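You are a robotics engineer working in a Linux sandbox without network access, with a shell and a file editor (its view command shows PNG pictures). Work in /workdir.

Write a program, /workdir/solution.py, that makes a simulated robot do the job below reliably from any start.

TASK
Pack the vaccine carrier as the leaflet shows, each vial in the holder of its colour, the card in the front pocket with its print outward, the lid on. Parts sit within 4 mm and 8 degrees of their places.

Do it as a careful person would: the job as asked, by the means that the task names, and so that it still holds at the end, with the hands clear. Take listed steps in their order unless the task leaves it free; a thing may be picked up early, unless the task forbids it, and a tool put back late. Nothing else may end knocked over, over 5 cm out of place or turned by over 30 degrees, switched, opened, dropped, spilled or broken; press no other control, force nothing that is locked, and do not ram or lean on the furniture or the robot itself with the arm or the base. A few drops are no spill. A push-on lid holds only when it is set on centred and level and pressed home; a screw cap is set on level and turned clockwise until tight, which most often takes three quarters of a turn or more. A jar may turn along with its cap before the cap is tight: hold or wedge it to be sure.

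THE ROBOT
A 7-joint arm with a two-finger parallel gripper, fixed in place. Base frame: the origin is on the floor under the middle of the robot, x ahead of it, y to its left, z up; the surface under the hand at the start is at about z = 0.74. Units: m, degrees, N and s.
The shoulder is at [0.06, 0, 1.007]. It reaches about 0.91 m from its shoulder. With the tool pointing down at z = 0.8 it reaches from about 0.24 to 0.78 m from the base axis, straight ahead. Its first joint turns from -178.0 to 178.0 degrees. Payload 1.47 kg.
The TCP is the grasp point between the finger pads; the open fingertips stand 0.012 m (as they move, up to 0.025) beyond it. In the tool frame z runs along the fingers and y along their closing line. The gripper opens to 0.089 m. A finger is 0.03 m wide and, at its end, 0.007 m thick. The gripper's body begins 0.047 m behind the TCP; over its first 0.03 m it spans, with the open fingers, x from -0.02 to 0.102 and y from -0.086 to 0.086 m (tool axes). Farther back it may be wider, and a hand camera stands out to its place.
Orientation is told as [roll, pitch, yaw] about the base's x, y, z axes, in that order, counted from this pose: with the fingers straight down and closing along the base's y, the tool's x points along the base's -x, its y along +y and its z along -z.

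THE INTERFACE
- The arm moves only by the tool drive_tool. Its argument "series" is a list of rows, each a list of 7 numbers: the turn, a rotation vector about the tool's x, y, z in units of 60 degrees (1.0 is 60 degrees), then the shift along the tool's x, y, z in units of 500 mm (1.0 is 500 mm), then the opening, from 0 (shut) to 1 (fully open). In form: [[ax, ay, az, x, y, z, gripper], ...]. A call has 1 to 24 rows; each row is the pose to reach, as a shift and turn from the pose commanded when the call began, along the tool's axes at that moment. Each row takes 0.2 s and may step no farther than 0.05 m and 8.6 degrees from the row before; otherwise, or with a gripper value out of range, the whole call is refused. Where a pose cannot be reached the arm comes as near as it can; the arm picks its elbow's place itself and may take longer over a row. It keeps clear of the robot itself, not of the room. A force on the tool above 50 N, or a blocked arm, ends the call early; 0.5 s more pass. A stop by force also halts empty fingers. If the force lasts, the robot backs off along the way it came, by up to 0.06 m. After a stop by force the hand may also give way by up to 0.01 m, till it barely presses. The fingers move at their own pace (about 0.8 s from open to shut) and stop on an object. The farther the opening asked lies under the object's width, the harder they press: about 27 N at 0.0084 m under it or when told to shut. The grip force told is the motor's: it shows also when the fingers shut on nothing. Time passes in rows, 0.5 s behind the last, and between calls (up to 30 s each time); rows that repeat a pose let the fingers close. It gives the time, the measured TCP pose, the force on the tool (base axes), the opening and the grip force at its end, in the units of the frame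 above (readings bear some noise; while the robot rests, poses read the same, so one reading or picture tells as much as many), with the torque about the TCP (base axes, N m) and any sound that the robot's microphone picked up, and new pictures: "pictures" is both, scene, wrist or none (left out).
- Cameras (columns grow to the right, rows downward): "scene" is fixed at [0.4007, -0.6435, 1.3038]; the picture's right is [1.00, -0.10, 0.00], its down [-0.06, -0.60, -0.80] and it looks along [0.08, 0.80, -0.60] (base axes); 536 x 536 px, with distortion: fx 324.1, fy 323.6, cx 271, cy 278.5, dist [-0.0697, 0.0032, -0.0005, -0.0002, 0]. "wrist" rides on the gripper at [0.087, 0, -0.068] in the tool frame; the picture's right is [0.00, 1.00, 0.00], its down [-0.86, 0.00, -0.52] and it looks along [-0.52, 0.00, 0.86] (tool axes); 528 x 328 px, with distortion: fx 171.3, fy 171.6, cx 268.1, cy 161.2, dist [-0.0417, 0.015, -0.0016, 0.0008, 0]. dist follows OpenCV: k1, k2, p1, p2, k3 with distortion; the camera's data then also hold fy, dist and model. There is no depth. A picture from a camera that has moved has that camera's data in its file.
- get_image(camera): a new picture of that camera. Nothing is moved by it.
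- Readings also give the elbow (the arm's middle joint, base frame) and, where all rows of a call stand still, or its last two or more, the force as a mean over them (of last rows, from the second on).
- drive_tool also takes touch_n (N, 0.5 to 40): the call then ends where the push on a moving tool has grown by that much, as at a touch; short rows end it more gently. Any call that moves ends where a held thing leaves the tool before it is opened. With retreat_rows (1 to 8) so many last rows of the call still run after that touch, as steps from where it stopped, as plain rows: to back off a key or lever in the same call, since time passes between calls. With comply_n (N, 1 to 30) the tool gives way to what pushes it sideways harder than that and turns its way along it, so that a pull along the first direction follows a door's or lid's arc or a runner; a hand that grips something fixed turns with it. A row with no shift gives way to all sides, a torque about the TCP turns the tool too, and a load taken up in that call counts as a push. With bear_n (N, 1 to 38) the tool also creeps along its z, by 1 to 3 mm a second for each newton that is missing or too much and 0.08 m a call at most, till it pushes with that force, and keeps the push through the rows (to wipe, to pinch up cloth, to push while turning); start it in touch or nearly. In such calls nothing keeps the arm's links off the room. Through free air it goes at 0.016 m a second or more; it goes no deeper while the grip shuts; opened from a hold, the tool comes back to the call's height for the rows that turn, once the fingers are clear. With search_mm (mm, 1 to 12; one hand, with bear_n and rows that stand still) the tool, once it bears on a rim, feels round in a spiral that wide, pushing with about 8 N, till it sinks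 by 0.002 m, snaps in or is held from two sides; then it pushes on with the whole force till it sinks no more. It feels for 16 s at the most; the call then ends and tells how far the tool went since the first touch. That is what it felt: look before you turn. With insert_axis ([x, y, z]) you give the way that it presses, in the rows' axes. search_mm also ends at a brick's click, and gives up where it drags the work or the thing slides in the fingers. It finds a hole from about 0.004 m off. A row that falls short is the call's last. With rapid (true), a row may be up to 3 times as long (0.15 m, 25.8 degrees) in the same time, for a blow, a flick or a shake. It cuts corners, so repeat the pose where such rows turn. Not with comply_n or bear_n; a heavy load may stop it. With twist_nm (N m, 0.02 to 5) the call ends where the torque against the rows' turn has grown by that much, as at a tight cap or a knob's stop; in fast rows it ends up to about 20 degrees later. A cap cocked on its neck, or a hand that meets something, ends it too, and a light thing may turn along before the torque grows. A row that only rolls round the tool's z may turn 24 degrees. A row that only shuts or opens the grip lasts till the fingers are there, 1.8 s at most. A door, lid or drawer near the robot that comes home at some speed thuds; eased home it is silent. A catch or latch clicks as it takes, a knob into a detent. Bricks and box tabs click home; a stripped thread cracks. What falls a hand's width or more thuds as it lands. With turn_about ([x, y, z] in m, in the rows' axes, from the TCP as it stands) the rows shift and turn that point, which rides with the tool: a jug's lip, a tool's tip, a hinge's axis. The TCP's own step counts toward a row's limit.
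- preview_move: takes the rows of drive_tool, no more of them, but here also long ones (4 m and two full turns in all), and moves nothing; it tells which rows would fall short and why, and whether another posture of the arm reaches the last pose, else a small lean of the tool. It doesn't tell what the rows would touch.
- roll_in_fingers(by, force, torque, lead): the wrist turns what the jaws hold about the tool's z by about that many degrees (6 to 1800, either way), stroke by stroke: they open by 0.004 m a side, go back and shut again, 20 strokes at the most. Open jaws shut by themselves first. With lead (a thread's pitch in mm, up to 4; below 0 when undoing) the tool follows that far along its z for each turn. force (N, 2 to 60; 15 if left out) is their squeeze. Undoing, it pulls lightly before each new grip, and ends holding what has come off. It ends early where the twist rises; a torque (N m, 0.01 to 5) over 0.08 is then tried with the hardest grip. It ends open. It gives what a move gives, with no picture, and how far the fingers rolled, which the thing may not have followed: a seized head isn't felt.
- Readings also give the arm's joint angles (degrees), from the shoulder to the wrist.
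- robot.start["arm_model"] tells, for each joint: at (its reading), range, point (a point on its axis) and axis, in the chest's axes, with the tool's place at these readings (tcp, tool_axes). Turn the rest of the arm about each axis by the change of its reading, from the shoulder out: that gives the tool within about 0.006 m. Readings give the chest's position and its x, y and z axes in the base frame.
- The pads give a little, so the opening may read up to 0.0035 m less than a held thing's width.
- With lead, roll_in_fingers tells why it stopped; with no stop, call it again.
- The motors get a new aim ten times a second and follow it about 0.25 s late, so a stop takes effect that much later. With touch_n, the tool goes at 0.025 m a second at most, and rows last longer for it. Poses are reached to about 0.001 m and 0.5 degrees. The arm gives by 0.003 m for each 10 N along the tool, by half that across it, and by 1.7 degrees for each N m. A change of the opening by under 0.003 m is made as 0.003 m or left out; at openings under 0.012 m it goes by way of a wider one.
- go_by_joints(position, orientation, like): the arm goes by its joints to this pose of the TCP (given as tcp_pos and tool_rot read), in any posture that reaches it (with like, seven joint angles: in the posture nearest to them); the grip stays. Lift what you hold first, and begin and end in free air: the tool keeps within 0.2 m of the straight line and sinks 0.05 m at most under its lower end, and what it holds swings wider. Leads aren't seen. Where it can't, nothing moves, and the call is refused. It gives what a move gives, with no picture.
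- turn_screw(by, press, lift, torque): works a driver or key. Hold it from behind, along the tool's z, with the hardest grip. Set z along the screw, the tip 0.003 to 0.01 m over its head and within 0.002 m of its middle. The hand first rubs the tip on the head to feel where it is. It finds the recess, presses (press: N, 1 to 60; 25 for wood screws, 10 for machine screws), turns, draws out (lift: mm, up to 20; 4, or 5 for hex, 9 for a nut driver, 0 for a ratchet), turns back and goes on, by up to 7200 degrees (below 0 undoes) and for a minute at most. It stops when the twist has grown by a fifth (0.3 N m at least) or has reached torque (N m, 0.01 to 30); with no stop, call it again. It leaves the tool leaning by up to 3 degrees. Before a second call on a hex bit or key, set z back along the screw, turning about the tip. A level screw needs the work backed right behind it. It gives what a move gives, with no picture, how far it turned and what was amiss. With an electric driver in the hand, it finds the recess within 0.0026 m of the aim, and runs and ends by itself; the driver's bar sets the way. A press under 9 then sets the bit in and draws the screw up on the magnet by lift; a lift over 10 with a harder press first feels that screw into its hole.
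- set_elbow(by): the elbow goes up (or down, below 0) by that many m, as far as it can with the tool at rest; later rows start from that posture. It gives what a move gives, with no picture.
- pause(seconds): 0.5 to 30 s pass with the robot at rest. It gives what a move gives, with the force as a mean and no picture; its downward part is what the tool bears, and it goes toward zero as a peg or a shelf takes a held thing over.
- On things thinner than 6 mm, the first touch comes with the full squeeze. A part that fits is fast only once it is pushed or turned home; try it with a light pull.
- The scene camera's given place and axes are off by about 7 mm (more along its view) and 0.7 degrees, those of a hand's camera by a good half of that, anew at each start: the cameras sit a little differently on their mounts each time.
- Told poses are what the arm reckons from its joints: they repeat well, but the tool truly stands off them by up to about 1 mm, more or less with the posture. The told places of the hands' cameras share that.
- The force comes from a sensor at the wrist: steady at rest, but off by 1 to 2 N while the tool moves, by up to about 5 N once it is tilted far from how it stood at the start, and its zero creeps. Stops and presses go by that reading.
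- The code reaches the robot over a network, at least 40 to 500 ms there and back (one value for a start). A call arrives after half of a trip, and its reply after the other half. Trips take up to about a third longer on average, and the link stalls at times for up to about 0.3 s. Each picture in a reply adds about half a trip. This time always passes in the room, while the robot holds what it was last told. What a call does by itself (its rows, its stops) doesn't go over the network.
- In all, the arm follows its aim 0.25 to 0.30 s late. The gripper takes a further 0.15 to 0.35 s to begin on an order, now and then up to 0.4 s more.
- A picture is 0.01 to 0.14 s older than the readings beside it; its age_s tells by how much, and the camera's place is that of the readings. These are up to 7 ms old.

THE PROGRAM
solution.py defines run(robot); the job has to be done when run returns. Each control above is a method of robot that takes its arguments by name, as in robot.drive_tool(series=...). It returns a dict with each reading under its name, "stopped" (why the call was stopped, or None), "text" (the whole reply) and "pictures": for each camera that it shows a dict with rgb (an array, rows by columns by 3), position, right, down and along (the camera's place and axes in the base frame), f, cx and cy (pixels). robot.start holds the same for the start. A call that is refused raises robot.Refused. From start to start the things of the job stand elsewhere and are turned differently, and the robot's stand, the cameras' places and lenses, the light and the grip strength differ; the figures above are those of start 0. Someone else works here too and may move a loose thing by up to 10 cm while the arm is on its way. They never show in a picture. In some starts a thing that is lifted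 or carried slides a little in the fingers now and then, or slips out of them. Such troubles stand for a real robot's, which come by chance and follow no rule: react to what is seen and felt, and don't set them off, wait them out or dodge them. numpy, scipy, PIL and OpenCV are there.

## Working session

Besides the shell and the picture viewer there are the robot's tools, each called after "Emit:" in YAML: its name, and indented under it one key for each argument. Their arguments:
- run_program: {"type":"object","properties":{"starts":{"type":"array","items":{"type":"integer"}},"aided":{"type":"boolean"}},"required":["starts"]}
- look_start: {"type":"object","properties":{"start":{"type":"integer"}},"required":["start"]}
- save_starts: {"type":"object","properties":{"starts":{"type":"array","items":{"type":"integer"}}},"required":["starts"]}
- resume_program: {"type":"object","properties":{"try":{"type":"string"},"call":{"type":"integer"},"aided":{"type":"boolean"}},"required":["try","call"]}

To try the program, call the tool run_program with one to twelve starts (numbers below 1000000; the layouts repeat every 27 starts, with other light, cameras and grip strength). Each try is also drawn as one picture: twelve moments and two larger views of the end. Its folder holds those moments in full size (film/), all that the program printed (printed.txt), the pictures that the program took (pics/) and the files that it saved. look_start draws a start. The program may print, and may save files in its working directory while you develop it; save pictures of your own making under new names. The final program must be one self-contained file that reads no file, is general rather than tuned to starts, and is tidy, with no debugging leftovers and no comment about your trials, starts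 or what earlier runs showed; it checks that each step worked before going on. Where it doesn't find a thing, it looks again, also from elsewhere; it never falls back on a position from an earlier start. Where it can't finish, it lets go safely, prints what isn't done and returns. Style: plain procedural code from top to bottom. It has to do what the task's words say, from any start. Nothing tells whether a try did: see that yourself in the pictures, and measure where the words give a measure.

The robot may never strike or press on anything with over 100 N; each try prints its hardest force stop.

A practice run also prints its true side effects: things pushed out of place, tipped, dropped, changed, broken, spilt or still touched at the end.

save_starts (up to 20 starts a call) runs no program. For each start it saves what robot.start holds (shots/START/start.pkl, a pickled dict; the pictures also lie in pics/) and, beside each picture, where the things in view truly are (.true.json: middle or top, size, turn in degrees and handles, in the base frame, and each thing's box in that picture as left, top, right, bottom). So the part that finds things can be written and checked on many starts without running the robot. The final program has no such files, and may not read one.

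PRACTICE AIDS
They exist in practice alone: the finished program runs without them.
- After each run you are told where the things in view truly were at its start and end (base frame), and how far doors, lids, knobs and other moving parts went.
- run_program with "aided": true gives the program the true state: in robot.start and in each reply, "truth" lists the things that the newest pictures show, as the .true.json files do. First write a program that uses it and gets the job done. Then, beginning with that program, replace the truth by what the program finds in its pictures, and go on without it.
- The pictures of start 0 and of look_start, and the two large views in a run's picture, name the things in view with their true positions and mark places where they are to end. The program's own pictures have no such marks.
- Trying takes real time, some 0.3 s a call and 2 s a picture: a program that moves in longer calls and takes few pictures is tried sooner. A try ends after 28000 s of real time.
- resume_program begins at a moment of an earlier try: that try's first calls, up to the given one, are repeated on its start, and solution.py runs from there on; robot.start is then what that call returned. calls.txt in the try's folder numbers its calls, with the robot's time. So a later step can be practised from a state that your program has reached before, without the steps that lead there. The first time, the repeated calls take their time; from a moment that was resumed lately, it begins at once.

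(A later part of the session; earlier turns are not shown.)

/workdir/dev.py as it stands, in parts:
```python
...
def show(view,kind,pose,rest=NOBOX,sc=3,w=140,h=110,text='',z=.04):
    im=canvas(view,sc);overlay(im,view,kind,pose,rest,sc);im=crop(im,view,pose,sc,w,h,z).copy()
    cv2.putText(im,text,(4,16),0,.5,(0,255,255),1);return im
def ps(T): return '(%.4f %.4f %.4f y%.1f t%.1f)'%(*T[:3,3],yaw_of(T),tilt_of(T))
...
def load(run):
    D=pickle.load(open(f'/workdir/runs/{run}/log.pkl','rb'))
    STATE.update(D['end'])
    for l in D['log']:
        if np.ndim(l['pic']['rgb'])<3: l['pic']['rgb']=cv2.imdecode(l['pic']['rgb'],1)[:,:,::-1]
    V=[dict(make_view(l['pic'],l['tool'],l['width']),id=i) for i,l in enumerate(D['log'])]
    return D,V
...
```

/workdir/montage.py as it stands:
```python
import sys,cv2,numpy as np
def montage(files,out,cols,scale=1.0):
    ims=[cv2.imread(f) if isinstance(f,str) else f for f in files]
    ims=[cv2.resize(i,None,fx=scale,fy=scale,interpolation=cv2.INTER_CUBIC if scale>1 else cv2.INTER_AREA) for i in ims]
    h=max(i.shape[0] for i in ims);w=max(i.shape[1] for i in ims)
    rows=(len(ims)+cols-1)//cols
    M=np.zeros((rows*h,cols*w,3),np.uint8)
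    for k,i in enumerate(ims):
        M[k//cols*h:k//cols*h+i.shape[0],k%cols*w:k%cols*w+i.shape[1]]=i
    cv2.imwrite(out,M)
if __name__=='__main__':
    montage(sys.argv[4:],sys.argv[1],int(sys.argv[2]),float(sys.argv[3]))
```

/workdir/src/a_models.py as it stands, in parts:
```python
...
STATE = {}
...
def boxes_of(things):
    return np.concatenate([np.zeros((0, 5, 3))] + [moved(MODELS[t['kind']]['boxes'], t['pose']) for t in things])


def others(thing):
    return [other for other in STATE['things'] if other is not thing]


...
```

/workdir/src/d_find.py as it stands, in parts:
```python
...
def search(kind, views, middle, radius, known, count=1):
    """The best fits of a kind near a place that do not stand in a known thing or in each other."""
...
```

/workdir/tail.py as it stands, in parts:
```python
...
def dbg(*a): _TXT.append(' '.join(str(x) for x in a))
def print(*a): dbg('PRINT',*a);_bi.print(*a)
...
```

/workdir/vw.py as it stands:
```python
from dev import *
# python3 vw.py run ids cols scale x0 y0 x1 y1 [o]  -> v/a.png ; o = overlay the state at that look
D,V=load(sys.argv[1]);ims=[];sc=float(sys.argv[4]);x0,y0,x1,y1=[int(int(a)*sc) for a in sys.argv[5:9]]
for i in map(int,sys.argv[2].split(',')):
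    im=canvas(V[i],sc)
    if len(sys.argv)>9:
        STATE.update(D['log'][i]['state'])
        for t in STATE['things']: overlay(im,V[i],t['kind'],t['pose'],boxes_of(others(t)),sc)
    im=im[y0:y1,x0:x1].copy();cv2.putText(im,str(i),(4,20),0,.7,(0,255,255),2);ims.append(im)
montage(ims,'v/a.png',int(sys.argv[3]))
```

```bash
cd /workdir && python3 vw.py 016_start10 88,89,90,93 2 1.5 0 0 528 328 o; grep -n "left the" runs/016_start9/calls.txt | head -3 | cut -c1-400; sed -n 399,402p runs/016_start9/calls.txt | cut -c1-300; grep -h "PLAN lid" runs/016_start*/dbg.txt | cut -c1-150
```

```text
399 772.8 s drive_tool
400 775.4 s drive_tool
401 777.5 s drive_tool
402 779.6 s drive_tool
PLAN lid effort 8.2 [0.714, 0.478, 0.808, 270.135, 30.0, 15.0] [0.641, 0.178, 0.946, 269.733, 30.0, 15.0]
PLAN lid effort 8.2 [0.714, 0.478, 0.808, 270.097, 30.0, 15.0] [0.641, 0.178, 0.946, 269.733, 30.0, 15.0]
PLAN lid effort 8.7 [0.718, 0.479, 0.807, 270.65, 30.0, 15.0] [0.641, 0.178, 0.946, 269.733, 30.0, 15.0]
PLAN lid effort 9.2 [0.724, 0.48, 0.807, 270.807, 30.0, 15.0] [0.641, 0.178, 0.946, 269.733, 30.0, 15.0]
PLAN lid effort 4.3 [0.67, 0.48, 0.813, 270.475, 30.0, 5.0] [0.645, 0.178, 0.946, 269.733, 30.0, 5.0]
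PLAN lid effort 4.3 [0.67, 0.48, 0.814, 270.777, 30.0, 5.0] [0.645, 0.178, 0.946, 269.733, 30.0, 5.0]
PLAN lid effort 4.2 [0.67, 0.48, 0.815, 270.623, 30.0, 5.0] [0.645, 0.178, 0.946, 269.733, 30.0, 5.0]
PLAN lid effort 4.2 [0.718, 0.372, 0.808, 272.695, 30.0, 5.0] [0.597, 0.084, 0.946, 266.077, 30.0, 5.0]
PLAN lid effort 4.3 [0.718, 0.374, 0.807, 272.567, 30.0, 5.0] [0.597, 0.084, 0.946, 266.077, 30.0, 5.0]
PLAN lid effort 4.4 [0.719, 0.375, 0.807, 273.057, 30.0, 5.0] [0.597, 0.084, 0.946, 266.077, 30.0, 5.0]
PLAN lid effort 2.8 [0.72, 0.327, 0.81, 270.136, 30.0, 0.0] [0.658, 0.037, 0.947, 270.17, 30.0, -0.0]
PLAN lid effort 4.1 [0.713, 0.389, 0.808, 269.839, 30.0, 0.0] [0.658, 0.037, 0.947, 270.17, 30.0, 0.0]
PLAN lid effort 4.9 [0.66, 0.518, 0.809, 267.56, 30.0, 5.0] [0.609, 0.229, 0.948, 268.48, 30.0, 5.0]
PLAN lid effort 2.8 [0.72, 0.327, 0.808, 269.857, 30.0, -0.0] [0.676, 0.027, 0.947, 269.244, 30.0, 0.0]
PLAN lid effort 2.9 [0.721, 0.327, 0.808, 269.939, 30.0, 0.0] [0.676, 0.027, 0.947, 269.244, 30.0, 0.0]
```

View /workdir/v/a.png

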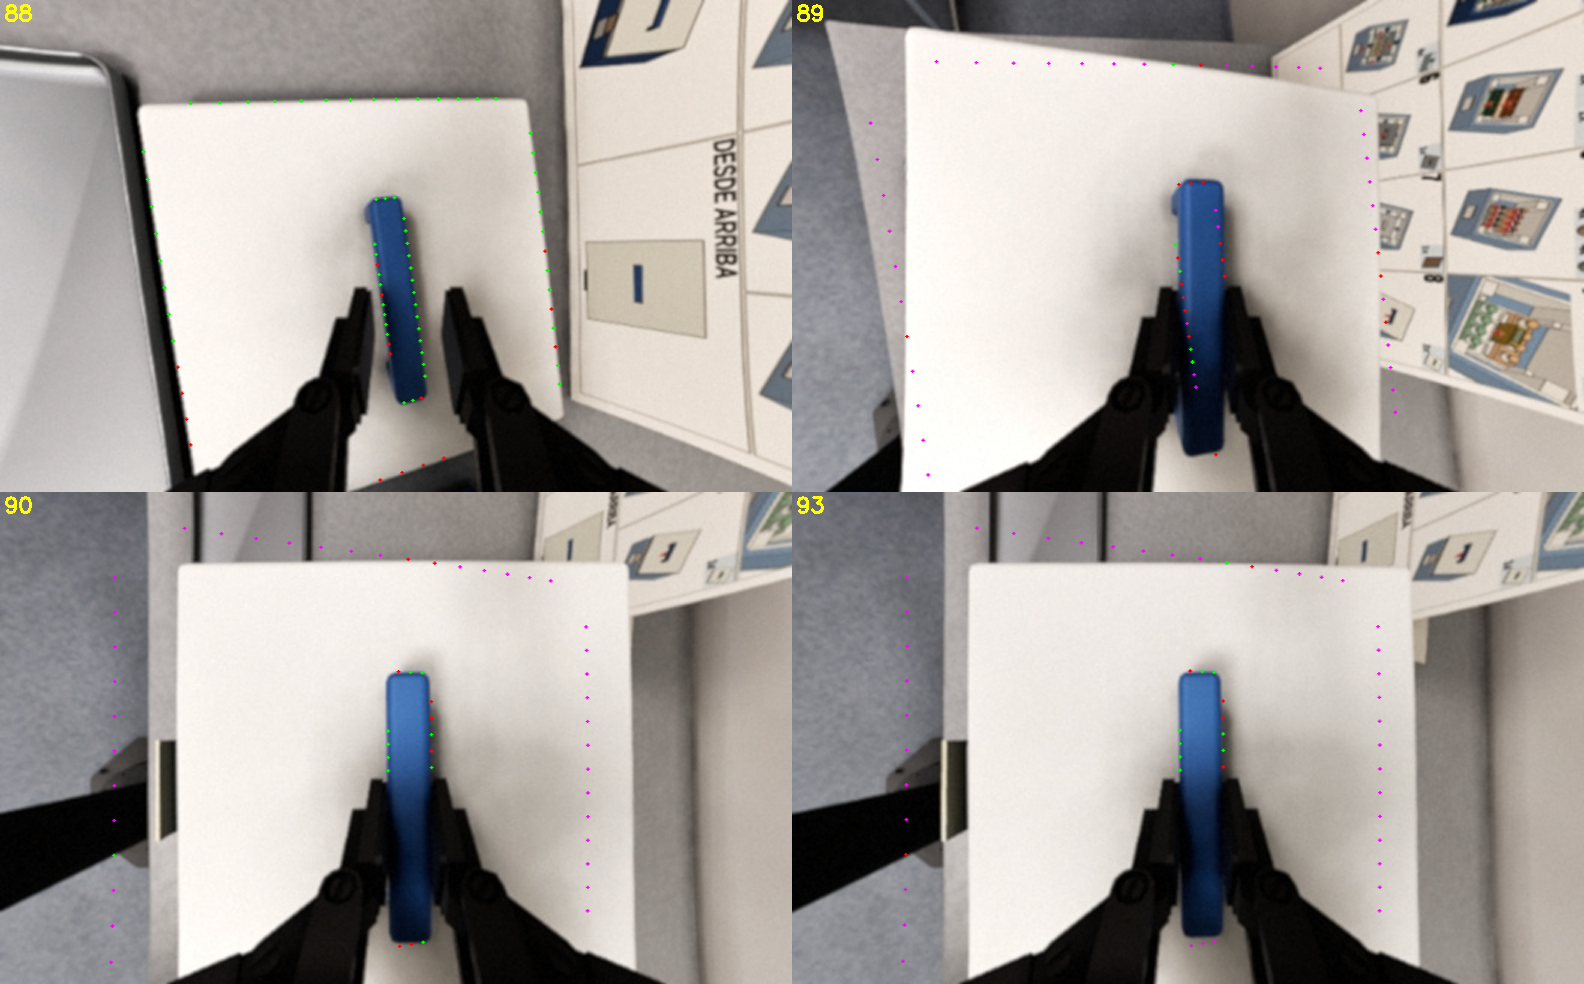

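```bash
cd /workdir && grep -B9 -A8 "Setback: the lid is not" runs/016_start5/dbg.txt | cut -c1-190; echo ======; grep -B44 "Setback: the pack does" runs/016_start8/dbg.txt | grep -v "^LOOK\|track_carrier" | cut -c1-200 | head -24; echo =====; grep -E "LOWERED lid|genexpr> lid|Setback" runs/016_start21/dbg.txt | cut -c1-170 | head -22
```

```text
LOOK 85 seated/watch call 442 [0.427, -0.007, 0.992, 288.1, 10.0, 0.2] q [4, -18, -10, 131, 7, 71, -115]
  fit track_carrier carrier [85] (0.6582 0.0499 0.7413 y0.2 t0.0) e0.99 c1.00 n86 d [-0.1, 0.3, -0.0] [0.0, 0.0, 0.1]
  fit seated card [85] (0.5300 0.0496 0.7949 y0.2 t0.5) e1.00 c1.00 n36 d [0.3, 0.1, 0.6] [-0.1, -0.5, 0.0]
SEATED card True 
PLAN lid effort 2.8 [0.72, 0.327, 0.81, 270.136, 30.0, 0.0] [0.658, 0.037, 0.947, 270.17, 30.0, -0.0]
LOOK 86 pick/watch call 445 [0.72, 0.241, 0.918, 270.2, 30.2, -0.0] q [11, 46, 1, 63, 32, 68, -90]
  fit refit lid [86] (0.7199 0.3401 0.7407 y-179.9 t0.0) e1.00 c1.00 n81 d [-0.0, -0.4, -1.3] [0.0, 0.0, 0.0]
LOOK 87 pick call 450 [0.72, 0.328, 0.843, 270.2, 30.1, -0.2] q [17, 57, 4, 57, 30, 60, -85]
  fit pick lid [87] (0.7199 0.3401 0.7407 y-179.9 t0.0) e0.00 c0.43 n72 d [0.0, 0.0, 0.0] [0.0, 0.0, -0.0]
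PRINT Setback: the lid is not where it was.
LOOK 88 next_part/survey/views_from/watch call 454 [0.648, 0.303, 0.947, 207.5, 20.1, 0.1] q [45, 26, -21, 95, 13, 42, -8]
LOOK 89 next_part/survey/views_from/watch call 457 [0.56, 0.372, 0.959, 142.1, 10.0, 0.0] q [66, 33, -36, 80, 10, 69, 70]
LOOK 90 next_part/survey/views_from/watch call 460 [0.686, 0.292, 0.958, 287.5, 10.0, 0.0] q [23, 52, -3, 42, 12, 86, -87]
  search lid [88, 89, 90] (0.7128 0.4014 0.7403 y-0.2 t0.0) e0.95 c1.00 n214
PLAN lid effort 4.1 [0.713, 0.389, 0.808, 269.839, 30.0, 0.0] [0.658, 0.037, 0.947, 270.17, 30.0, 0.0]
LOOK 91 pick/watch call 463 [0.712, 0.303, 0.916, 269.7, 30.1, 0.0] q [15, 48, 4, 62, 29, 64, -84]
  fit refit lid [91] (0.7128 0.4012 0.7408 y-0.1 t0.0) e1.00 c1.00 n79 d [0.0, -0.1, 0.5] [0.0, 0.0, 0.1]
LOOK 92 pick call 468 [0.712, 0.388, 0.843, 270.0, 29.7, -0.1] q [23, 62, 2, 48, 29, 60, -79]
======
  drive 316 {'touch_n': 3.5} t 661.6 stop stopped in row 12: the force on the tool changed by as much  err 0.0050 [0.5944, 0.0404, 0.8801] F [-0.9, 0.2, -2.4] w 0.0227 
LOWERED pack True (0, 0) depth 0.0 [-0.9, 0.2, -2.4] (-0.0854 0.0001 0.0200 y-0.0 t0.1)
  fit seated pack [65] (0.5900 0.0408 0.7598 y-0.9 t0.2) e0.93 c1.00 n41 d [-0.8, 0.5, -0.4] [0.2, -0.2, -0.2]
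SEATED pack True true-wanted [-0.8, 0.7, -0.2] tilt 0
PLAN pack effort 1.8 [0.576, -0.184, 0.863, 179.744, 10.0, 0.0] [0.675, -0.039, 0.88, 89.306, 10.0, -0.0]
  fit refit pack [66] (0.5833 -0.1849 0.7432 y-0.4 t0.0) e0.65 c1.00 n55 d [-0.4, -1.0, 0.3] [0.0, 0.0, -0.1]
  fit pick pack [67] (0.5830 -0.1848 0.7427 y0.1 t0.0) e0.70 c1.00 n50 d [-0.3, 0.1, -0.5] [0.0, 0.0, 0.5]
  fit refit pack [66, 67] (0.5833 -0.1849 0.7432 y-0.1 t0.0) e0.68 c1.00 n105 d [-0.1, -0.0, 0.0] [0.0, 0.0, 0.3]
  drive 328 {'touch_n': 4} t 681.4 stop  err 0.0005 [0.5762, -0.1847, 0.8624] F [-0.8, 0.1, 0.0] w 0.0353 
PICKED pack 0.0227 28.0 [-1.1, 0.0, -3.7]
  TRUTH pack coolant pack tool-frame diff [-1.6, 0.4, 5.8] tilt 0 w 0.0227
  drive 336 {'touch_n': 3.5} t 698.6 stop stopped in row 5: the force on the tool changed by as much a err 0.0575 [0.6753, -0.0381, 1.0134] F [-0.9, -0.2, -2.0] w 0.0227 
LOWERED pack False (0, 0) depth 133.7 [-0.9, -0.2, -2.0] (-0.0003 -0.0849 0.1537 y-90.1 t0.1)
  TRUTH pack coolant pack tool-frame diff [-2.2, -0.1, 6.2] tilt 1 w 0.0227
  drive 344 {'touch_n': 3.5} t 709.7 stop stopped in row 6: the force on the tool changed by as much a err 0.0568 [0.6756, -0.038, 1.0128] F [-1.0, 0.3, -2.3] w 0.0227 
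LOWERED pack False (0, 0) depth 133.2 [-1.0, 0.3, -2.3] (-0.0010 -0.0855 0.1532 y-90.2 t0.5)
  TRUTH pack coolant pack tool-frame diff [-2.1, -0.3, 5.7] tilt 1 w 0.0227
  drive 352 {'touch_n': 3.5} t 720.8 stop stopped in row 5: the force on the tool changed by as much a err 0.0568 [0.6769, -0.0384, 1.0127] F [-1.2, 0.0, -2.0] w 0.0227 
LOWERED pack False (0.0015, 0) depth 133.0 [-1.2, 0.0, -2.0] (-0.0000 -0.0853 0.1530 y-89.7 t0.6)
  TRUTH pack coolant pack tool-frame diff [-1.8, 0.1, 5.8] tilt 1 w 0.0227
  drive 360 {'touch_n': 3.5} t 732.0 stop stopped in row 6: the force on the tool changed by as much a err 0.0570 [0.6742, -0.0384, 1.0129] F [-0.9, 0.3, -2.2] w 0.0227 
LOWERED pack False (-0.0015, 0) depth 133.2 [-0.9, 0.3, -2.2] (-0.0013 -0.0854 0.1532 y-90.1 t0.1)
  TRUTH pack coolant pack tool-frame diff [-1.8, 0.8, 5.9] tilt 0 w 0.0227
  drive 368 {'touch_n': 3.5} t 743.1 stop stopped in row 5: the force on the tool changed by as much a err 0.0567 [0.6762, -0.0367, 1.0127] F [-0.8, 0.2, -2.2] w 0.0227 
=====
PRINT Setback: the pack slipped out of the fingers.
  fit <genexpr> lid [101] (0.7160 0.3855 0.9304 y0.0 t1.4) e0.64 c1.00 n53 d [-1.1, -1.5, 3.4] [-0.9, -0.8, -2.5]
  fit <genexpr> lid [101] (0.7174 0.3871 0.9270 y-0.8 t2.6) e0.77 c1.00 n64 d [-1.1, 0.1, -0.0] [-0.1, -1.0, -2.6]
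  fit <genexpr> lid [101] (0.7174 0.3871 0.9270 y-0.8 t2.6) e0.77 c1.00 n64 d [-2.6, 0.1, 0.0] [-0.1, 0.4, -1.7]
  fit <genexpr> lid [101] (0.7174 0.3871 0.9270 y-0.8 t2.6) e0.77 c1.00 n64 d [-4.0, 0.1, 0.1] [-0.2, 1.9, -0.9]
  fit <genexpr> lid [102] (0.6007 0.0965 0.9002 y-4.3 t0.2) e0.89 c1.00 n64 d [0.2, 0.0, -0.2] [0.1, -0.1, -0.0]
LOWERED lid False (0, 0) depth 5.5 [-1.3, 1.1, -2.0] (-0.0003 0.0008 0.1440 y-0.2 t0.2)
  fit <genexpr> lid [103] (0.5998 0.0976 0.9000 y-3.5 t0.1) e0.87 c1.00 n62 d [0.3, 0.3, -0.2] [-0.0, -0.2, 0.0]
LOWERED lid False (0, 0) depth 5.9 [-0.6, -0.1, -2.8] (-0.0000 0.0010 0.1444 y-0.1 t0.1)
  fit <genexpr> lid [104] (0.6005 0.0965 0.9007 y-4.0 t0.4) e0.92 c1.00 n60 d [0.6, 0.4, -0.2] [-0.1, -0.3, 0.0]
LOWERED lid False (0.0015, 0) depth 6.9 [-1.7, 0.7, -2.1] (0.0005 0.0005 0.1454 y-0.0 t0.2)
  fit <genexpr> lid [105] (0.6010 0.0967 0.9000 y-4.3 t0.5) e0.87 c1.00 n62 d [0.7, -0.1, -0.2] [-0.2, -0.6, -0.0]
LOWERED lid False (-0.0015, 0) depth 5.2 [0.4, 2.3, -1.1] (-0.0017 0.0009 0.1437 y-0.2 t0.3)
  fit <genexpr> lid [106] (0.6009 0.0957 0.9003 y-3.7 t0.8) e0.95 c1.00 n57 d [1.0, -0.1, -0.1] [-0.3, -0.6, -0.1]
LOWERED lid False (0, 0.0015) depth 5.1 [-0.6, -0.3, -2.8] (-0.0010 0.0019 0.1436 y-0.1 t0.3)
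  fit <genexpr> lid [107] (0.6015 0.0963 0.8997 y-3.9 t0.9) e0.93 c1.00 n59 d [1.1, 0.0, -0.0] [-0.3, -0.9, -0.0]
LOWERED lid False (0, -0.0015) depth 7.0 [-0.1, 1.8, -2.0] (-0.0001 0.0004 0.1455 y-0.4 t0.3)
PRINT Setback: the lid does not go into its place.
  fit <genexpr> lid [110] (0.7132 0.3864 0.9301 y0.1 t1.7) e0.56 c1.00 n57 d [-0.9, -1.3, 2.5] [-0.8, -1.4, -2.9]
  fit <genexpr> lid [110] (0.7146 0.3876 0.9274 y-0.0 t2.6) e0.75 c1.00 n60 d [-1.0, -0.1, -0.3] [-0.1, -1.1, -2.2]
  fit <genexpr> lid [110] (0.7145 0.3876 0.9274 y-0.0 t2.6) e0.76 c1.00 n62 d [-2.5, -0.1, -0.3] [-0.1, 0.4, -1.4]
  fit <genexpr> lid [110] (0.7145 0.3876 0.9274 y-0.1 t2.6) e0.76 c1.00 n62 d [-3.9, -0.1, -0.2] [-0.1, 1.8, -0.5]
```

```bash
cd /workdir && cat > stats.py <<'E'
import re,glob,sys,collections,numpy as np
S=collections.defaultdict(list);M=collections.defaultdict(list);L=collections.defaultdict(list)
for f in [g for a in sys.argv[1:] for g in sorted(glob.glob(f'runs/{a}_*/dbg.txt'))]:
    for l in open(f):
        m=re.match(r'SEATED (.*?) (True|False) true-wanted \[(.*?)\] tilt (\d+)',l)
        if m:
            v=np.array(eval(m[3]+','+m[4]));k=m[1].split()[-1]
            if abs(v[:3]).max()<25: S[k].append(v)
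        if l.startswith('SEATED') and 'False' in l: print(f,l.strip())
        m=re.match(r'  fit (\S+) (.*?) \[(.*?)\] .* e(\S+) c(\S+) n(\d+)',l)
        if m and int(m[6])>=10: M[m[1],m[2].split()[-1],m[3].count(',')+1].append(float(m[4])*(.5+.5*np.fmin(float(m[5]),1)))
        m=re.match(r'LOWERED (.*?) (True|False) \((.*?)\) depth (\S+)',l)
        if m: L[m[1].split()[-1],m[2]].append(float(m[4]))
for k,v in S.items(): v=np.array(v);print(k,len(v),'mean',v.mean(0).round(1),'maxabs',abs(v).max(0))
for k in sorted(M): v=np.sort(M[k]);print(k,len(v),v[:4].round(2),'med %.2f'%np.median(v))
for k in sorted(L): v=np.sort(L[k]);print(k,len(v),v[:2],np.median(v),v[-3:])
E
python3 stats.py 016
```

```text
holder 12 mean [-0.1  0.3  0.8  0. ] maxabs [2.2 1.4 1.8 0. ]
vial 48 mean [ 0.   0.1 -0.   0. ] maxabs [1.9 2.  1.5 0. ]
thermometer 6 mean [-0.1  0.1  0.7  0. ] maxabs [1.5 1.5 1.5 0. ]
pack 24 mean [ 0.2  0.1 -0.5  0. ] maxabs [1.5 1.4 1.5 0. ]
cover 1 mean [7.4 1.6 1.2 6. ] maxabs [7.4 1.6 1.2 6. ]
card 1 mean [ 0.2  0.3 -0.4  0. ] maxabs [0.2 0.3 0.4 0. ]
lid 2 mean [-0.3  0.4 -0.4  0. ] maxabs [1.3 1.  0.4 0. ]
('<genexpr>', 'cover', 1) 5 [0.73 0.77 0.91 0.92] med 0.91
('<genexpr>', 'holder', 1) 13 [0.51 0.79 0.84 0.92] med 0.95
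('<genexpr>', 'lid', 1) 65 [0.27 0.3  0.33 0.34] med 0.77
('find_carrier', 'carrier', 6) 12 [0.87 0.89 0.89 0.89] med 0.92
('pick', 'card', 1) 6 [0.77 0.77 0.86 0.89] med 0.88
('pick', 'cover', 1) 6 [0.75 0.79 0.79 0.8 ] med 0.80
('pick', 'holder', 1) 12 [0.89 0.93 0.93 0.95] med 0.96
('pick', 'lid', 1) 12 [0.   0.45 0.88 0.94] med 0.96
('pick', 'pack', 1) 26 [0.66 0.69 0.69 0.7 ] med 0.83
('pick', 'thermometer', 1) 6 [0.72 0.76 0.78 0.9 ] med 0.84
('pick', 'vial', 1) 48 [0.49 0.53 0.6  0.64] med 0.86
('refit', 'card', 1) 6 [0.55 0.81 0.82 0.89] med 0.85
('refit', 'card', 2) 6 [0.71 0.78 0.88 0.89] med 0.89
('refit', 'cover', 1) 7 [0.25 0.82 0.85 0.94] med 0.94
('refit', 'cover', 2) 6 [0.79 0.81 0.85 0.86] med 0.85
('refit', 'holder', 1) 67 [0.76 0.8  0.81 0.82] med 0.98
('refit', 'holder', 2) 12 [0.84 0.85 0.96 0.96] med 0.97
('refit', 'lid', 1) 14 [0.43 0.44 0.46 0.9 ] med 1.00
('refit', 'lid', 2) 11 [0.42 0.9  0.93 0.93] med 0.95
('refit', 'pack', 1) 26 [0.51 0.57 0.6  0.61] med 0.79
('refit', 'pack', 2) 26 [0.64 0.64 0.66 0.67] med 0.79
('refit', 'thermometer', 1) 6 [0.84 0.88 0.92 1.  ] med 0.96
('refit', 'thermometer', 2) 6 [0.7  0.82 0.82 0.93] med 0.88
('refit', 'vial', 1) 48 [0.57 0.68 0.7  0.72] med 0.84
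('refit', 'vial', 2) 48 [0.61 0.63 0.67 0.69] med 0.85
('review', 'cover', 1) 1 [0.25] med 0.25
('review', 'lid', 1) 3 [0.04 0.43 0.44] med 0.43
('seated', 'card', 1) 5 [0.86 0.94 0.94 1.  ] med 0.94
('seated', 'cover', 1) 5 [0.51 0.57 0.58 0.58] med 0.58
('seated', 'holder', 1) 12 [0.97 0.97 0.97 0.99] med 0.99
('seated', 'lid', 1) 8 [0.97 0.97 0.98 1.  ] med 1.00
('seated', 'pack', 1) 24 [0.7  0.78 0.8  0.81] med 0.92
('seated', 'thermometer', 1) 6 [0.78 0.97 0.98 1.  ] med 0.99
('seated', 'vial', 1) 48 [0.53 0.63 0.66 0.69] med 0.81
('track_carrier', 'carrier', 1) 215 [0.72 0.8  0.8  0.8 ] med 0.97
('card', 'False') 1 [57.] 57.0 [57.]
('card', 'True') 5 [2.4 2.9] 3.0 [3.  3.2 4.1]
('cover', 'True') 5 [2.7 2.9] 3.2 [3.2 3.2 3.2]
('holder', 'False') 1 [19.9] 19.9 [19.9]
('holder', 'True') 12 [1.2 1.3] 1.55 [1.9 2.1 2.2]
('lid', 'False') 33 [4.2 4.7] 8.2 [19.7 20.8 21.3]
('lid', 'True') 4 [-0.4 -0.3] -0.2 [-0.3 -0.1  0.2]
('pack', 'False') 6 [133. 133.] 133.2 [133.2 133.3 133.7]
('pack', 'True') 24 [-1.9 -1.1] -0.25 [0.6 0.6 3.6]
('thermometer', 'False') 1 [11.4] 11.4 [11.4]
('thermometer', 'True') 6 [-0.7 -0.4] 0.65 [1.1 1.3 4.9]
('vial', 'True') 48 [-1.5 -1.2] 0.1 [2.2 3.2 3.4]
```

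```bash
cd /workdir && for s in 5 6 8 10 21; do n=$(grep -n "PICKED cover" runs/016_start$s/dbg.txt | head -1 | cut -d: -f1); sed -n "$((n)),$((n+11))p" runs/016_start$s/dbg.txt | grep -v "drive\|track_carrier\|PLAN card" | cut -c1-150;  grep "PLAN cover" runs/016_start$s/dbg.txt; done
cat > t8.py <<'E'
from dev import *
import re
ims=[]
for s in 5,6,8,10,21:
    run='016_start%d'%s;D,V=load(run);txt=open(f'runs/{run}/dbg.txt').read()
    i=int(re.search(r'fit seated cover \[(\d+)',txt)[1])
    STATE.update(D['log'][i]['state']);t=[t for t in STATE['things'] if t['kind']=='cover'][0]
    ims.append(show(V[i],'cover',t['pose'],boxes_of(others(t)),sc=2.2,w=240,h=210,text=run+' %d'%i,z=.01))
montage(ims,'v/a.png',3)
E
python3 t8.py
```

```text
PICKED cover 0.0151 3.4 [0.1, -1.1, -0.5]
LOOK 80 put/line_up call 408 [0.659, 0.045, 0.947, 269.6, 9.7, -0.3] q [-21, 29, 28, 86, -4, 68, -84]
  fit <genexpr> cover [80] (0.6592 0.0504 0.9031 y179.3 t0.2) e0.91 c1.00 n47 d [-0.6, -1.1, 0.7] [0.1, 0.0, -0.5]
LOWERED cover True (0, 0) depth 3.2 [0.1, -1.2, -0.4] (-0.0001 0.0001 0.1032 y179.8 t0.5)
LOOK 81 seated call 417 [0.66, 0.045, 0.941, 269.6, 10.0, -0.6] q [-22, 30, 30, 86, -5, 68, -83]
  fit seated cover [81] (0.6609 0.0496 0.8408 y-1.4 t0.3) e0.94 c1.00 n70 d [1.1, -0.2, -0.5] [-0.2, 0.2, -1.4]
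SEATED cover True 
PLAN cover effort 1.2 [0.669, -0.341, 0.788, 90.059, 10.0, 0.0] [0.659, 0.045, 0.885, 269.993, 10.0, 0.0]
PICKED cover 0.0148 3.5 [0.5, 0.4, -0.7]
LOOK 80 put/line_up call 404 [0.611, 0.237, 0.946, 268.5, 10.3, -0.5] q [-125, -30, 135, 89, 34, 69, -87]
  fit <genexpr> cover [80] (0.6099 0.2425 0.9035 y178.5 t0.4) e0.92 c1.00 n48 d [1.0, -1.1, 1.2] [0.1, -0.2, -0.2]
LOWERED cover True (0, 0) depth 2.7 [0.1, 0.4, -0.7] (-0.0006 0.0006 0.1027 y-179.9 t0.3)
LOOK 81 seated call 413 [0.611, 0.237, 0.941, 268.4, 10.3, -0.6] q [-125, -31, 135, 90, 34, 69, -87]
  fit seated cover [81] (0.6130 0.2418 0.8430 y-1.5 t2.3) e0.58 c1.00 n71 d [1.2, 0.9, 1.2] [-0.1, 2.3, -0.1]
SEATED cover True 
PLAN cover effort 1.1 [0.62, -0.141, 0.787, 89.726, 10.0, 0.0] [0.611, 0.237, 0.885, 268.505, 10.0, 0.0]
PICKED cover 0.0148 3.5 [-0.4, 0.2, 0.2]
LOOK 88 put/line_up call 470 [0.677, 0.036, 0.946, 269.2, 10.1, -0.2] q [-35, 40, 51, 79, -21, 72, -75]
  TRUTH cover foam cover tool-frame diff [1.1, 0.3, -0.1] tilt 0 w 0.0148
  fit <genexpr> cover [88] (0.6766 0.0413 0.9029 y179.2 t0.6) e0.94 c1.00 n48 d [0.1, -1.4, 0.6] [0.4, 0.1, 0.0]
LOWERED cover True (0, 0) depth 3.2 [-0.5, -0.2, 0.8] (0.0003 -0.0002 0.1032 y180.0 t0.1)
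LOOK 89 seated call 479 [0.676, 0.036, 0.94, 269.3, 10.1, -0.2] q [-35, 40, 50, 80, -20, 71, -75]
  fit seated cover [89] (0.6747 0.0404 0.8427 y-0.6 t2.9) e0.58 c1.00 n72 d [-0.9, 0.9, 2.5] [-0.3, 2.9, 0.1]
SEATED cover True true-wanted [7.4, 1.6, 1.2] tilt 6
PLAN cover effort 1.2 [0.669, -0.341, 0.786, 89.844, 10.0, 0.0] [0.677, 0.035, 0.884, 269.294, 10.0, 0.0]
PICKED cover 0.0147 3.2 [-0.4, -0.1, 0.1]
LOOK 81 put/line_up call 413 [0.648, 0.185, 0.945, 270.0, 10.0, 0.0] q [-26, 40, 57, 84, -25, 69, -59]
  fit <genexpr> cover [81] (0.6477 0.1898 0.9044 y-180.0 t0.4) e0.77 c1.00 n48 d [-0.2, -1.8, 2.4] [-0.5, 0.1, 0.4]
LOWERED cover True (0, 0) depth 2.9 [-0.6, 0.0, 0.1] (0.0002 -0.0002 0.1029 y180.0 t0.3)
LOOK 82 seated call 422 [0.648, 0.184, 0.94, 269.7, 9.5, 0.3] q [-26, 41, 57, 84, -26, 68, -58]
  fit seated cover [82] (0.6475 0.1886 0.8434 y-0.6 t3.8) e0.51 c1.00 n72 d [-0.0, -0.8, 3.0] [-0.0, 3.8, -0.2]
SEATED cover True 
PLAN cover effort 1.2 [0.67, -0.191, 0.786, 90.163, 10.0, 0.0] [0.648, 0.185, 0.884, 269.628, 10.0, 0.0]
PICKED cover 0.0151 2.9 [-0.2, 0.1, -0.1]
LOOK 91 put/line_up call 445 [0.601, 0.097, 0.945, 265.9, 10.1, 0.1] q [-5, 15, 13, 103, 8, 60, -82]
LOOK 92 put/line_up call 449 [0.599, 0.095, 0.945, 265.9, 10.1, -0.2] q [-5, 15, 13, 103, 8, 61, -82]
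  fit <genexpr> cover [92] (0.5985 0.1008 0.9038 y175.3 t0.6) e0.73 c1.00 n56 d [1.4, -1.7, 3.1] [-0.2, 0.4, -0.7]
LOWERED cover True (0, 0) depth 3.2 [-0.3, -0.2, -0.6] (-0.0002 -0.0004 0.1032 y-179.8 t0.5)
LOOK 93 seated call 458 [0.602, 0.093, 0.94, 266.7, 9.9, -1.2] q [-6, 16, 13, 102, 7, 62, -83]
  fit seated cover [93] (0.5985 0.0980 0.8411 y-3.7 t1.5) e0.57 c1.00 n72 d [-1.2, -1.1, 1.5] [-0.2, -1.5, 0.3]
PLAN cover effort 1.1 [0.669, -0.293, 0.787, 89.316, 10.0, -0.0] [0.601, 0.097, 0.883, 265.892, 10.0, 0.0]
```

View /workdir/v/a.png

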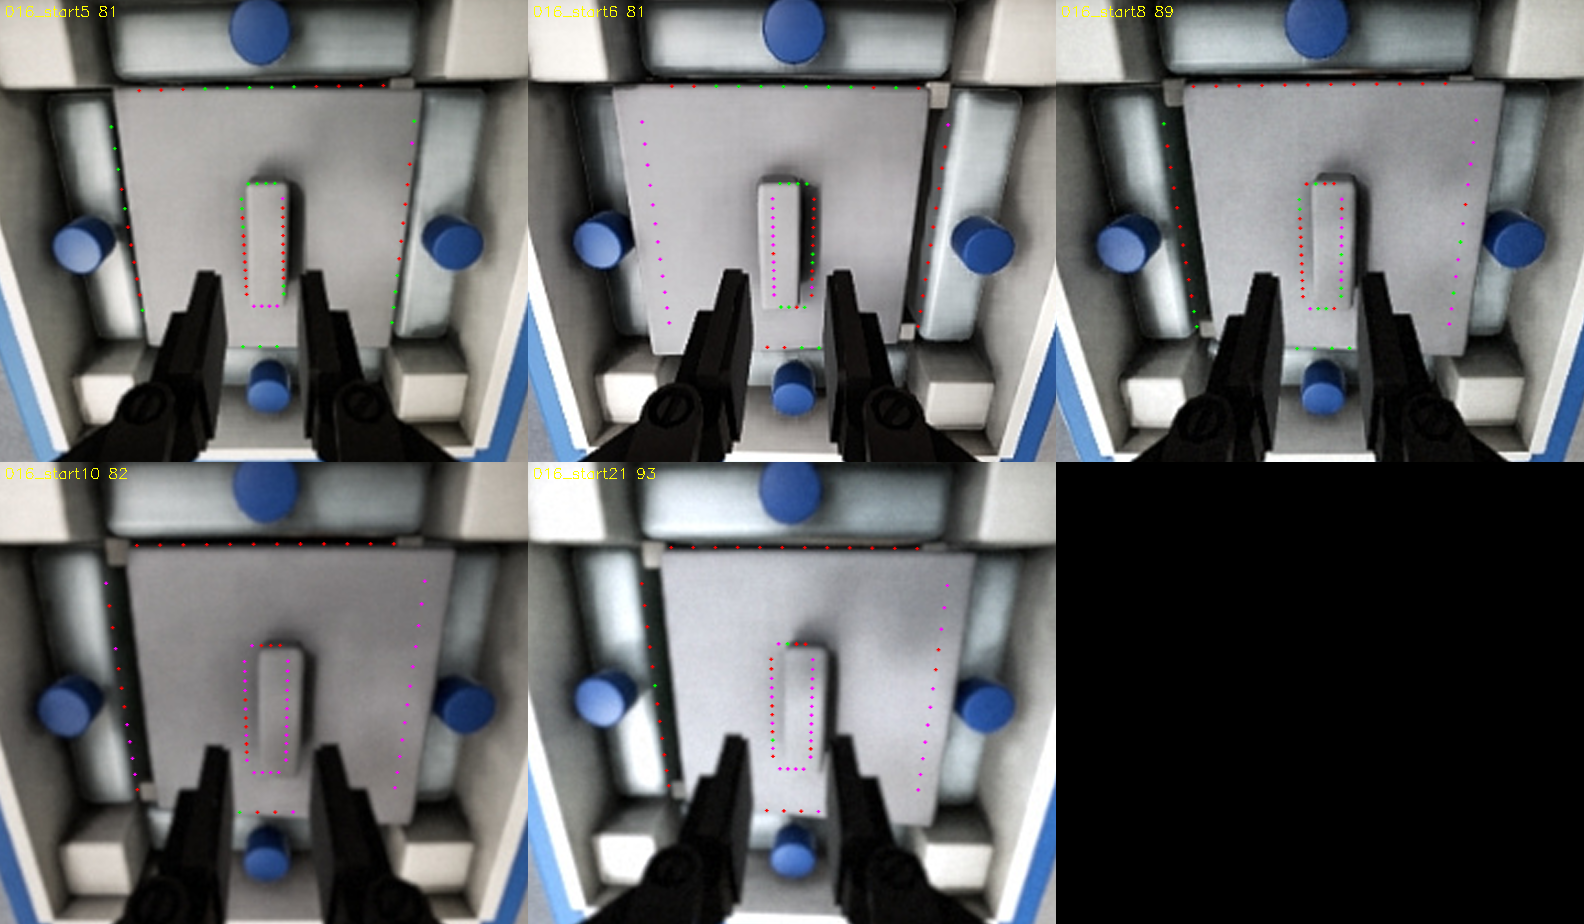

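```bash
cd /workdir && grep -B48 -A14 "Setback: the pack does" runs/016_start8/dbg.txt | grep -E "^LOOK.*line_up|track_carrier|LOWERED|PLAN|TRUTH" | cut -c1-150 | tail -22; echo; n=$(grep -n "PLAN lid" runs/016_start21/dbg.txt | tail -1 | cut -d: -f1); sed -n "$((n)),$((n+32))p" runs/016_start21/dbg.txt | cut -c1-180; grep "TRUTH lid" runs/016_start*/dbg.txt | cut -c1-130 | head
```

```text
  fit track_carrier carrier [69] (0.6764 0.0399 0.7403 y-0.7 t0.0) e0.96 c1.00 n57 d [-0.3, 0.3, 0.0] [0.0, 0.0, 0.1]
LOWERED pack False (0, 0) depth 133.2 [-1.0, 0.3, -2.3] (-0.0010 -0.0855 0.1532 y-90.2 t0.5)
LOOK 70 put/line_up call 349 [0.676, -0.038, 1.021, 88.7, 10.4, 0.0] q [-18, 32, 28, 68, -25, 85, 100]
  TRUTH pack coolant pack tool-frame diff [-2.1, -0.3, 5.7] tilt 1 w 0.0227
  fit track_carrier carrier [70] (0.6767 0.0396 0.7403 y-0.8 t0.0) e0.95 c1.00 n57 d [0.3, -0.3, 0.0] [0.0, 0.0, -0.1]
LOWERED pack False (0.0015, 0) depth 133.0 [-1.2, 0.0, -2.0] (-0.0000 -0.0853 0.1530 y-89.7 t0.6)
LOOK 71 put/line_up call 357 [0.675, -0.04, 1.021, 88.7, 10.2, 0.1] q [-18, 32, 27, 68, -24, 85, 100]
  TRUTH pack coolant pack tool-frame diff [-1.8, 0.1, 5.8] tilt 1 w 0.0227
  fit track_carrier carrier [71] (0.6765 0.0396 0.7404 y-0.8 t0.0) e0.93 c1.00 n57 d [-0.2, -0.0, 0.0] [0.0, 0.0, -0.0]
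LOWERED pack False (-0.0015, 0) depth 133.2 [-0.9, 0.3, -2.2] (-0.0013 -0.0854 0.1532 y-90.1 t0.1)
LOOK 72 put/line_up call 365 [0.675, -0.039, 1.022, 88.7, 9.6, 0.0] q [-18, 32, 27, 68, -23, 85, 100]
  TRUTH pack coolant pack tool-frame diff [-1.8, 0.8, 5.9] tilt 0 w 0.0227
  fit track_carrier carrier [72] (0.6766 0.0398 0.7404 y-0.7 t0.0) e0.95 c1.00 n56 d [0.1, 0.3, 0.0] [0.0, 0.0, 0.1]
LOWERED pack False (0, 0.0015) depth 133.0 [-0.8, 0.2, -2.2] (0.0001 -0.0845 0.1530 y-89.7 t0.4)
LOOK 73 put/line_up call 373 [0.675, -0.038, 1.022, 88.7, 10.0, 0.1] q [-16, 32, 26, 68, -23, 85, 100]
  TRUTH pack coolant pack tool-frame diff [-1.1, -0.2, 6.2] tilt 1 w 0.0227
  fit track_carrier carrier [73] (0.6767 0.0396 0.7404 y-0.7 t0.0) e0.96 c1.00 n56 d [0.1, -0.2, 0.0] [0.0, 0.0, 0.1]
LOWERED pack False (0, -0.0015) depth 133.3 [-1.1, 0.1, -2.2] (0.0005 -0.0865 0.1533 y-89.8 t0.1)
PLAN pack effort 1.8 [0.576, -0.185, 0.863, 179.894, 10.0, 0.0] [0.676, -0.039, 0.88, 89.345, 10.0, 0.0]
LOOK 76 put/line_up call 398 [0.676, -0.039, 1.021, 89.1, 10.0, 0.2] q [-16, 32, 24, 67, -22, 85, 99]
  TRUTH pack coolant pack tool-frame diff [-0.5, -0.3, -1.2] tilt 0 w 0.0227
  fit track_carrier carrier [76] (0.6765 0.0397 0.7404 y-0.7 t0.0) e1.00 c1.00 n56 d [-0.2, 0.0, 0.0] [0.0, 0.0, -0.0]

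PLAN lid effort 4.4 [0.719, 0.375, 0.807, 273.057, 30.0, 5.0] [0.597, 0.084, 0.946, 266.077, 30.0, 5.0]
LOOK 117 pick/watch call 670 [0.713, 0.29, 0.915, 272.8, 30.0, 5.0] q [19, 44, -4, 69, 36, 60, -92]
  fit refit lid [117] (0.7210 0.3888 0.7393 y3.7 t0.0) e1.00 c1.00 n79 d [0.5, 1.0, -0.1] [0.0, 0.0, 0.7]
LOOK 118 pick call 675 [0.72, 0.377, 0.842, 273.9, 30.2, 5.1] q [24, 59, -2, 55, 35, 55, -87]
  fit pick lid [118] (0.7202 0.3884 0.7397 y3.7 t0.0) e0.96 c1.00 n71 d [-0.7, -0.3, 0.3] [0.0, 0.0, 0.0]
  fit refit lid [117, 118] (0.7204 0.3885 0.7398 y3.8 t0.0) e0.96 c1.00 n150 d [-0.6, -0.2, 0.4] [0.0, 0.0, 0.1]
  drive 677 {'touch_n': 4} t 1170.9 stop  err 0.0005 [0.7189, 0.3762, 0.8069] F [-0.5, -0.9, -0.6] w 0.0304 
LOOK 119 pick call 680 [0.709, 0.377, 0.995, 273.7, 29.9, 4.6] q [23, 52, -2, 42, 30, 73, -76]
  fit <genexpr> lid [119] (0.7099 0.3892 0.9273 y0.8 t1.7) e0.77 c1.00 n64 d [-0.2, 0.1, -0.3] [0.0, -1.6, -2.9]
  fit <genexpr> lid [119] (0.7099 0.3891 0.9273 y0.8 t1.7) e0.76 c1.00 n63 d [-1.6, 0.1, -0.3] [0.0, -0.2, -2.1]
  fit <genexpr> lid [119] (0.7099 0.3891 0.9273 y0.8 t1.7) e0.76 c1.00 n63 d [-3.1, 0.1, -0.3] [0.0, 1.3, -1.2]
  fit <genexpr> lid [119] (0.7103 0.3886 0.9286 y0.5 t2.3) e0.59 c1.00 n61 d [-4.0, -0.5, 1.0] [-0.3, 2.1, -0.7]
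PICKED lid 0.0185 23.7 [-0.1, -0.6, -3.4]
LOOK 120 put/line_up call 684 [0.601, 0.084, 0.968, 267.9, 30.1, 2.6] q [7, 13, -10, 105, 36, 65, -107]
  fit track_carrier carrier [120] (0.6005 0.0965 0.7395 y-3.9 t0.0) e0.00 cnan n0 d [-0.0, -0.0, 0.0] [0.0, 0.0, -0.0]
  fit <genexpr> lid [120] (0.6009 0.0969 0.9005 y-4.1 t0.2) e0.83 c1.00 n64 d [-0.2, 0.1, 0.0] [0.0, -0.1, -0.1]
  drive 687 {'touch_n': 3.5} t 1187.2 stop  err 0.0003 [0.6045, 0.0841, 0.9583] F [-0.4, -0.7, -3.1] w 0.0185 
  drive 688 {'touch_n': 3.5} t 1188.6 stop  err 0.0003 [0.6011, 0.0839, 0.9579] F [-0.5, -0.4, -3.5] w 0.0185 
  drive 689 {'touch_n': 3.5} t 1190.0 stop  err 0.0006 [0.6007, 0.0844, 0.9534] F [-0.4, -0.7, -3.2] w 0.0185 
  drive 690 {'touch_n': 3.5} t 1191.8 stop stopped in row 6: the force on the tool changed by as much a err 0.0099 [0.6001, 0.0852, 0.9507] F [-1.6, 0.7, -2.4] w 0.0185 
LOWERED lid False (0, 0) depth 4.8 [-1.6, 0.7, -2.4] (-0.0004 0.0009 0.1433 y-0.1 t0.1)
LOOK 121 put/line_up call 695 [0.6, 0.084, 0.968, 267.4, 30.0, 2.0] q [7, 13, -10, 105, 36, 65, -106]
  fit track_carrier carrier [121] (0.6005 0.0965 0.7395 y-3.9 t0.0) e0.00 cnan n0 d [-0.0, -0.0, 0.0] [0.0, 0.0, -0.0]
  fit <genexpr> lid [121] (0.5993 0.0967 0.8999 y-4.3 t0.3) e0.84 c1.00 n64 d [-0.1, -0.0, 0.2] [-0.1, -0.3, -0.2]
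  drive 698 {'touch_n': 3.5} t 1201.3 stop  err 0.0008 [0.6045, 0.0847, 0.9583] F [-0.5, -0.6, -3.4] w 0.0185 
  drive 699 {'touch_n': 3.5} t 1202.7 stop  err 0.0003 [0.6007, 0.0841, 0.9582] F [-0.4, -0.8, -3.6] w 0.0185 
  drive 700 {'touch_n': 3.5} t 1204.1 stop  err 0.0008 [0.6002, 0.0835, 0.9536] F [-0.6, -0.7, -3.3] w 0.0185 
  drive 701 {'touch_n': 3.5} t 1205.7 stop stopped in row 5: the force on the tool changed by as much a err 0.0108 [0.6005, 0.0849, 0.9516] F [-2.3, 1.1, -2.3] w 0.0185 
LOWERED lid False (0, 0) depth 5.7 [-2.3, 1.1, -2.3] (-0.0003 0.0006 0.1442 y-0.0 t0.3)
LOOK 122 put/line_up call 706 [0.6, 0.084, 0.969, 268.0, 30.0, 2.8] q [6, 12, -9, 106, 36, 64, -107]
  fit track_carrier carrier [122] (0.6005 0.0965 0.7395 y-3.9 t0.0) e0.00 cnan n0 d [-0.0, -0.0, 0.0] [0.0, 0.0, -0.0]
  fit <genexpr> lid [122] (0.6010 0.0965 0.9009 y-4.1 t0.7) e0.87 c1.00 n61 d [0.7, 0.1, -0.1] [-0.1, -0.5, -0.1]
  drive 709 {'touch_n': 3.5} t 1215.2 stop  err 0.0004 [0.6055, 0.0838, 0.9582] F [-0.4, -1.0, -3.4] w 0.0185 
runs/016_start8/dbg.txt:  TRUTH lid carrier lid tool-frame diff [0.8, -0.3, 0.2] tilt 0 w 0.018
```

```bash
cd /workdir && grep -E "find_carrier|track_carrier" runs/016_start21/dbg.txt | grep " fit" | awk '{print $4,$5,$6,$8,$10,$12}' | tr '\n' ';' | cut -c1-2300; echo; cat > t8.py <<'E'
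from dev import *
D,V=load('016_start8')
for i in 68,69,76:
    st=D['log'][i]['state'];h=st['held'];T=[t for t in D['log'][i]['truth'] if 'pack' in t['name'] and t['centre'][2]>.9][0];print(ps(h['pose']),T['centre'],T['yaw'],T['tilt'])
E
python3 t8.py;python3 vw.py 016_start8 69,76 2 1.5 0 0 528 328 o
```

```text
carrier [0, 1, 3, 5] 0.0991;carrier [0, 1, 3, 5] 0.0991;[12] (0.6004 0.0992 y-3.9 e0.96 n84;[13] (0.6005 0.0993 y-3.9 e0.97 n95;[16] (0.6000 0.0985 y-3.9 e0.91 n86;[17] (0.5998 0.0986 y-3.9 e0.92 n92;[20] (0.6022 0.1003 y-4.1 e1.00 n73;[21] (0.6021 0.1002 y-4.1 e1.00 n72;[23] (0.6021 0.1000 y-4.1 e1.00 n70;[26] (0.6002 0.0995 y-4.0 e1.00 n98;[27] (0.6001 0.0993 y-4.0 e1.00 n98;[29] (0.6002 0.0994 y-4.0 e1.00 n74;[32] (0.5997 0.0995 y-4.0 e1.00 n89;[34] (0.5999 0.0995 y-4.0 e0.99 n87;[37] (0.6000 0.0999 y-4.0 e0.99 n89;[39] (0.6000 0.0999 y-4.0 e1.00 n85;[42] (0.6006 0.0986 y-4.0 e1.00 n71;[44] (0.6007 0.0983 y-4.1 e0.94 n66;[47] (0.6001 0.0986 y-4.0 e1.00 n100;[49] (0.6001 0.0985 y-4.1 e0.93 n73;[52] (0.5997 0.0988 y-4.0 e1.00 n88;[54] (0.5995 0.0987 y-4.0 e0.87 n86;[57] (0.6002 0.0994 y-4.1 e1.00 n69;[59] (0.6002 0.0993 y-4.1 e1.00 n64;[62] (0.6005 0.0998 y-4.0 e1.00 n99;[63] (0.6008 0.0996 y-4.0 e1.00 n99;[64] (0.6006 0.0995 y-4.0 e1.00 n96;[67] (0.6005 0.0990 y-4.0 e1.00 n44;[68] (0.6005 0.0985 y-4.2 e1.00 n57;[76] (0.6026 0.0984 y-4.1 e1.00 n56;[77] (0.6027 0.0986 y-4.1 e1.00 n56;[78] (0.6024 0.0984 y-4.0 e1.00 n60;[81] (0.5991 0.0991 y-4.0 e0.98 n55;[82] (0.5990 0.0995 y-3.9 e1.00 n54;[83] (0.5989 0.0992 y-4.1 e0.95 n59;[86] (0.6013 0.1005 y-4.0 e0.98 n56;[87] (0.6012 0.1009 y-4.1 e0.98 n55;[88] (0.6011 0.1010 y-4.1 e0.93 n60;[91] (0.6001 0.0991 y-3.9 e1.00 n93;[92] (0.6001 0.0991 y-4.0 e1.00 n92;[93] (0.5997 0.0990 y-4.0 e0.99 n92;[96] (0.6002 0.0978 y-4.0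 e0.92 n114;[97] (0.6002 0.0979 y-4.0 e0.99 n114;[98] (0.6005 0.0965 y-3.9 e0.91 n85;[102] (0.6005 0.0965 y-3.9 e0.00 n0;[103] (0.6005 0.0965 y-3.9 e0.00 n0;[104] (0.6005 0.0965 y-3.9 e0.00 n0;[105] (0.6005 0.0965 y-3.9 e0.00 n0;[106] (0.6005 0.0965 y-3.9 e0.00 n0;[107] (0.6005 0.0965 y-3.9 e0.00 n0;[111] (0.6005 0.0965 y-3.9 e0.00 n0;[112] (0.6005 0.0965 y-3.9 e0.00 n0;[113] (0.6005 0.0965 y-3.9 e0.00 n0;[114] (0.6005 0.0965 y-3.9 e0.00 n0;[115] (0.6005 0.0965 y-3.9 e0.00 n0;[116] (0.6005 0.0965 y-3.9 e0.00 n0;[120] (0.6005 0.0965 y-3.9 e0.00 n0;[121] (0.6005 0.0965 y-3.9 e0.00 n0;[122] (0.6005 0.0965 y-3.9 e0.00 n0;[123] (0.6005 0.0965 y-3.9 e0.00 n0;[124] (0.6005 0.0965 y-3.9 e0.00 n0;[125] (0.6005 0.0965 y-3.9 e0.00 n0;

(0.6756 -0.0467 0.9020 y-90.9 t0.3) [0.675, -0.046, 0.951] -172.0 0
(0.6746 -0.0449 0.9015 y-90.9 t0.3) [0.675, -0.044, 0.95] -172.0 1
(0.6755 -0.0457 0.9019 y-90.9 t0.2) [0.676, -0.045, 0.958] 180.0 0
```

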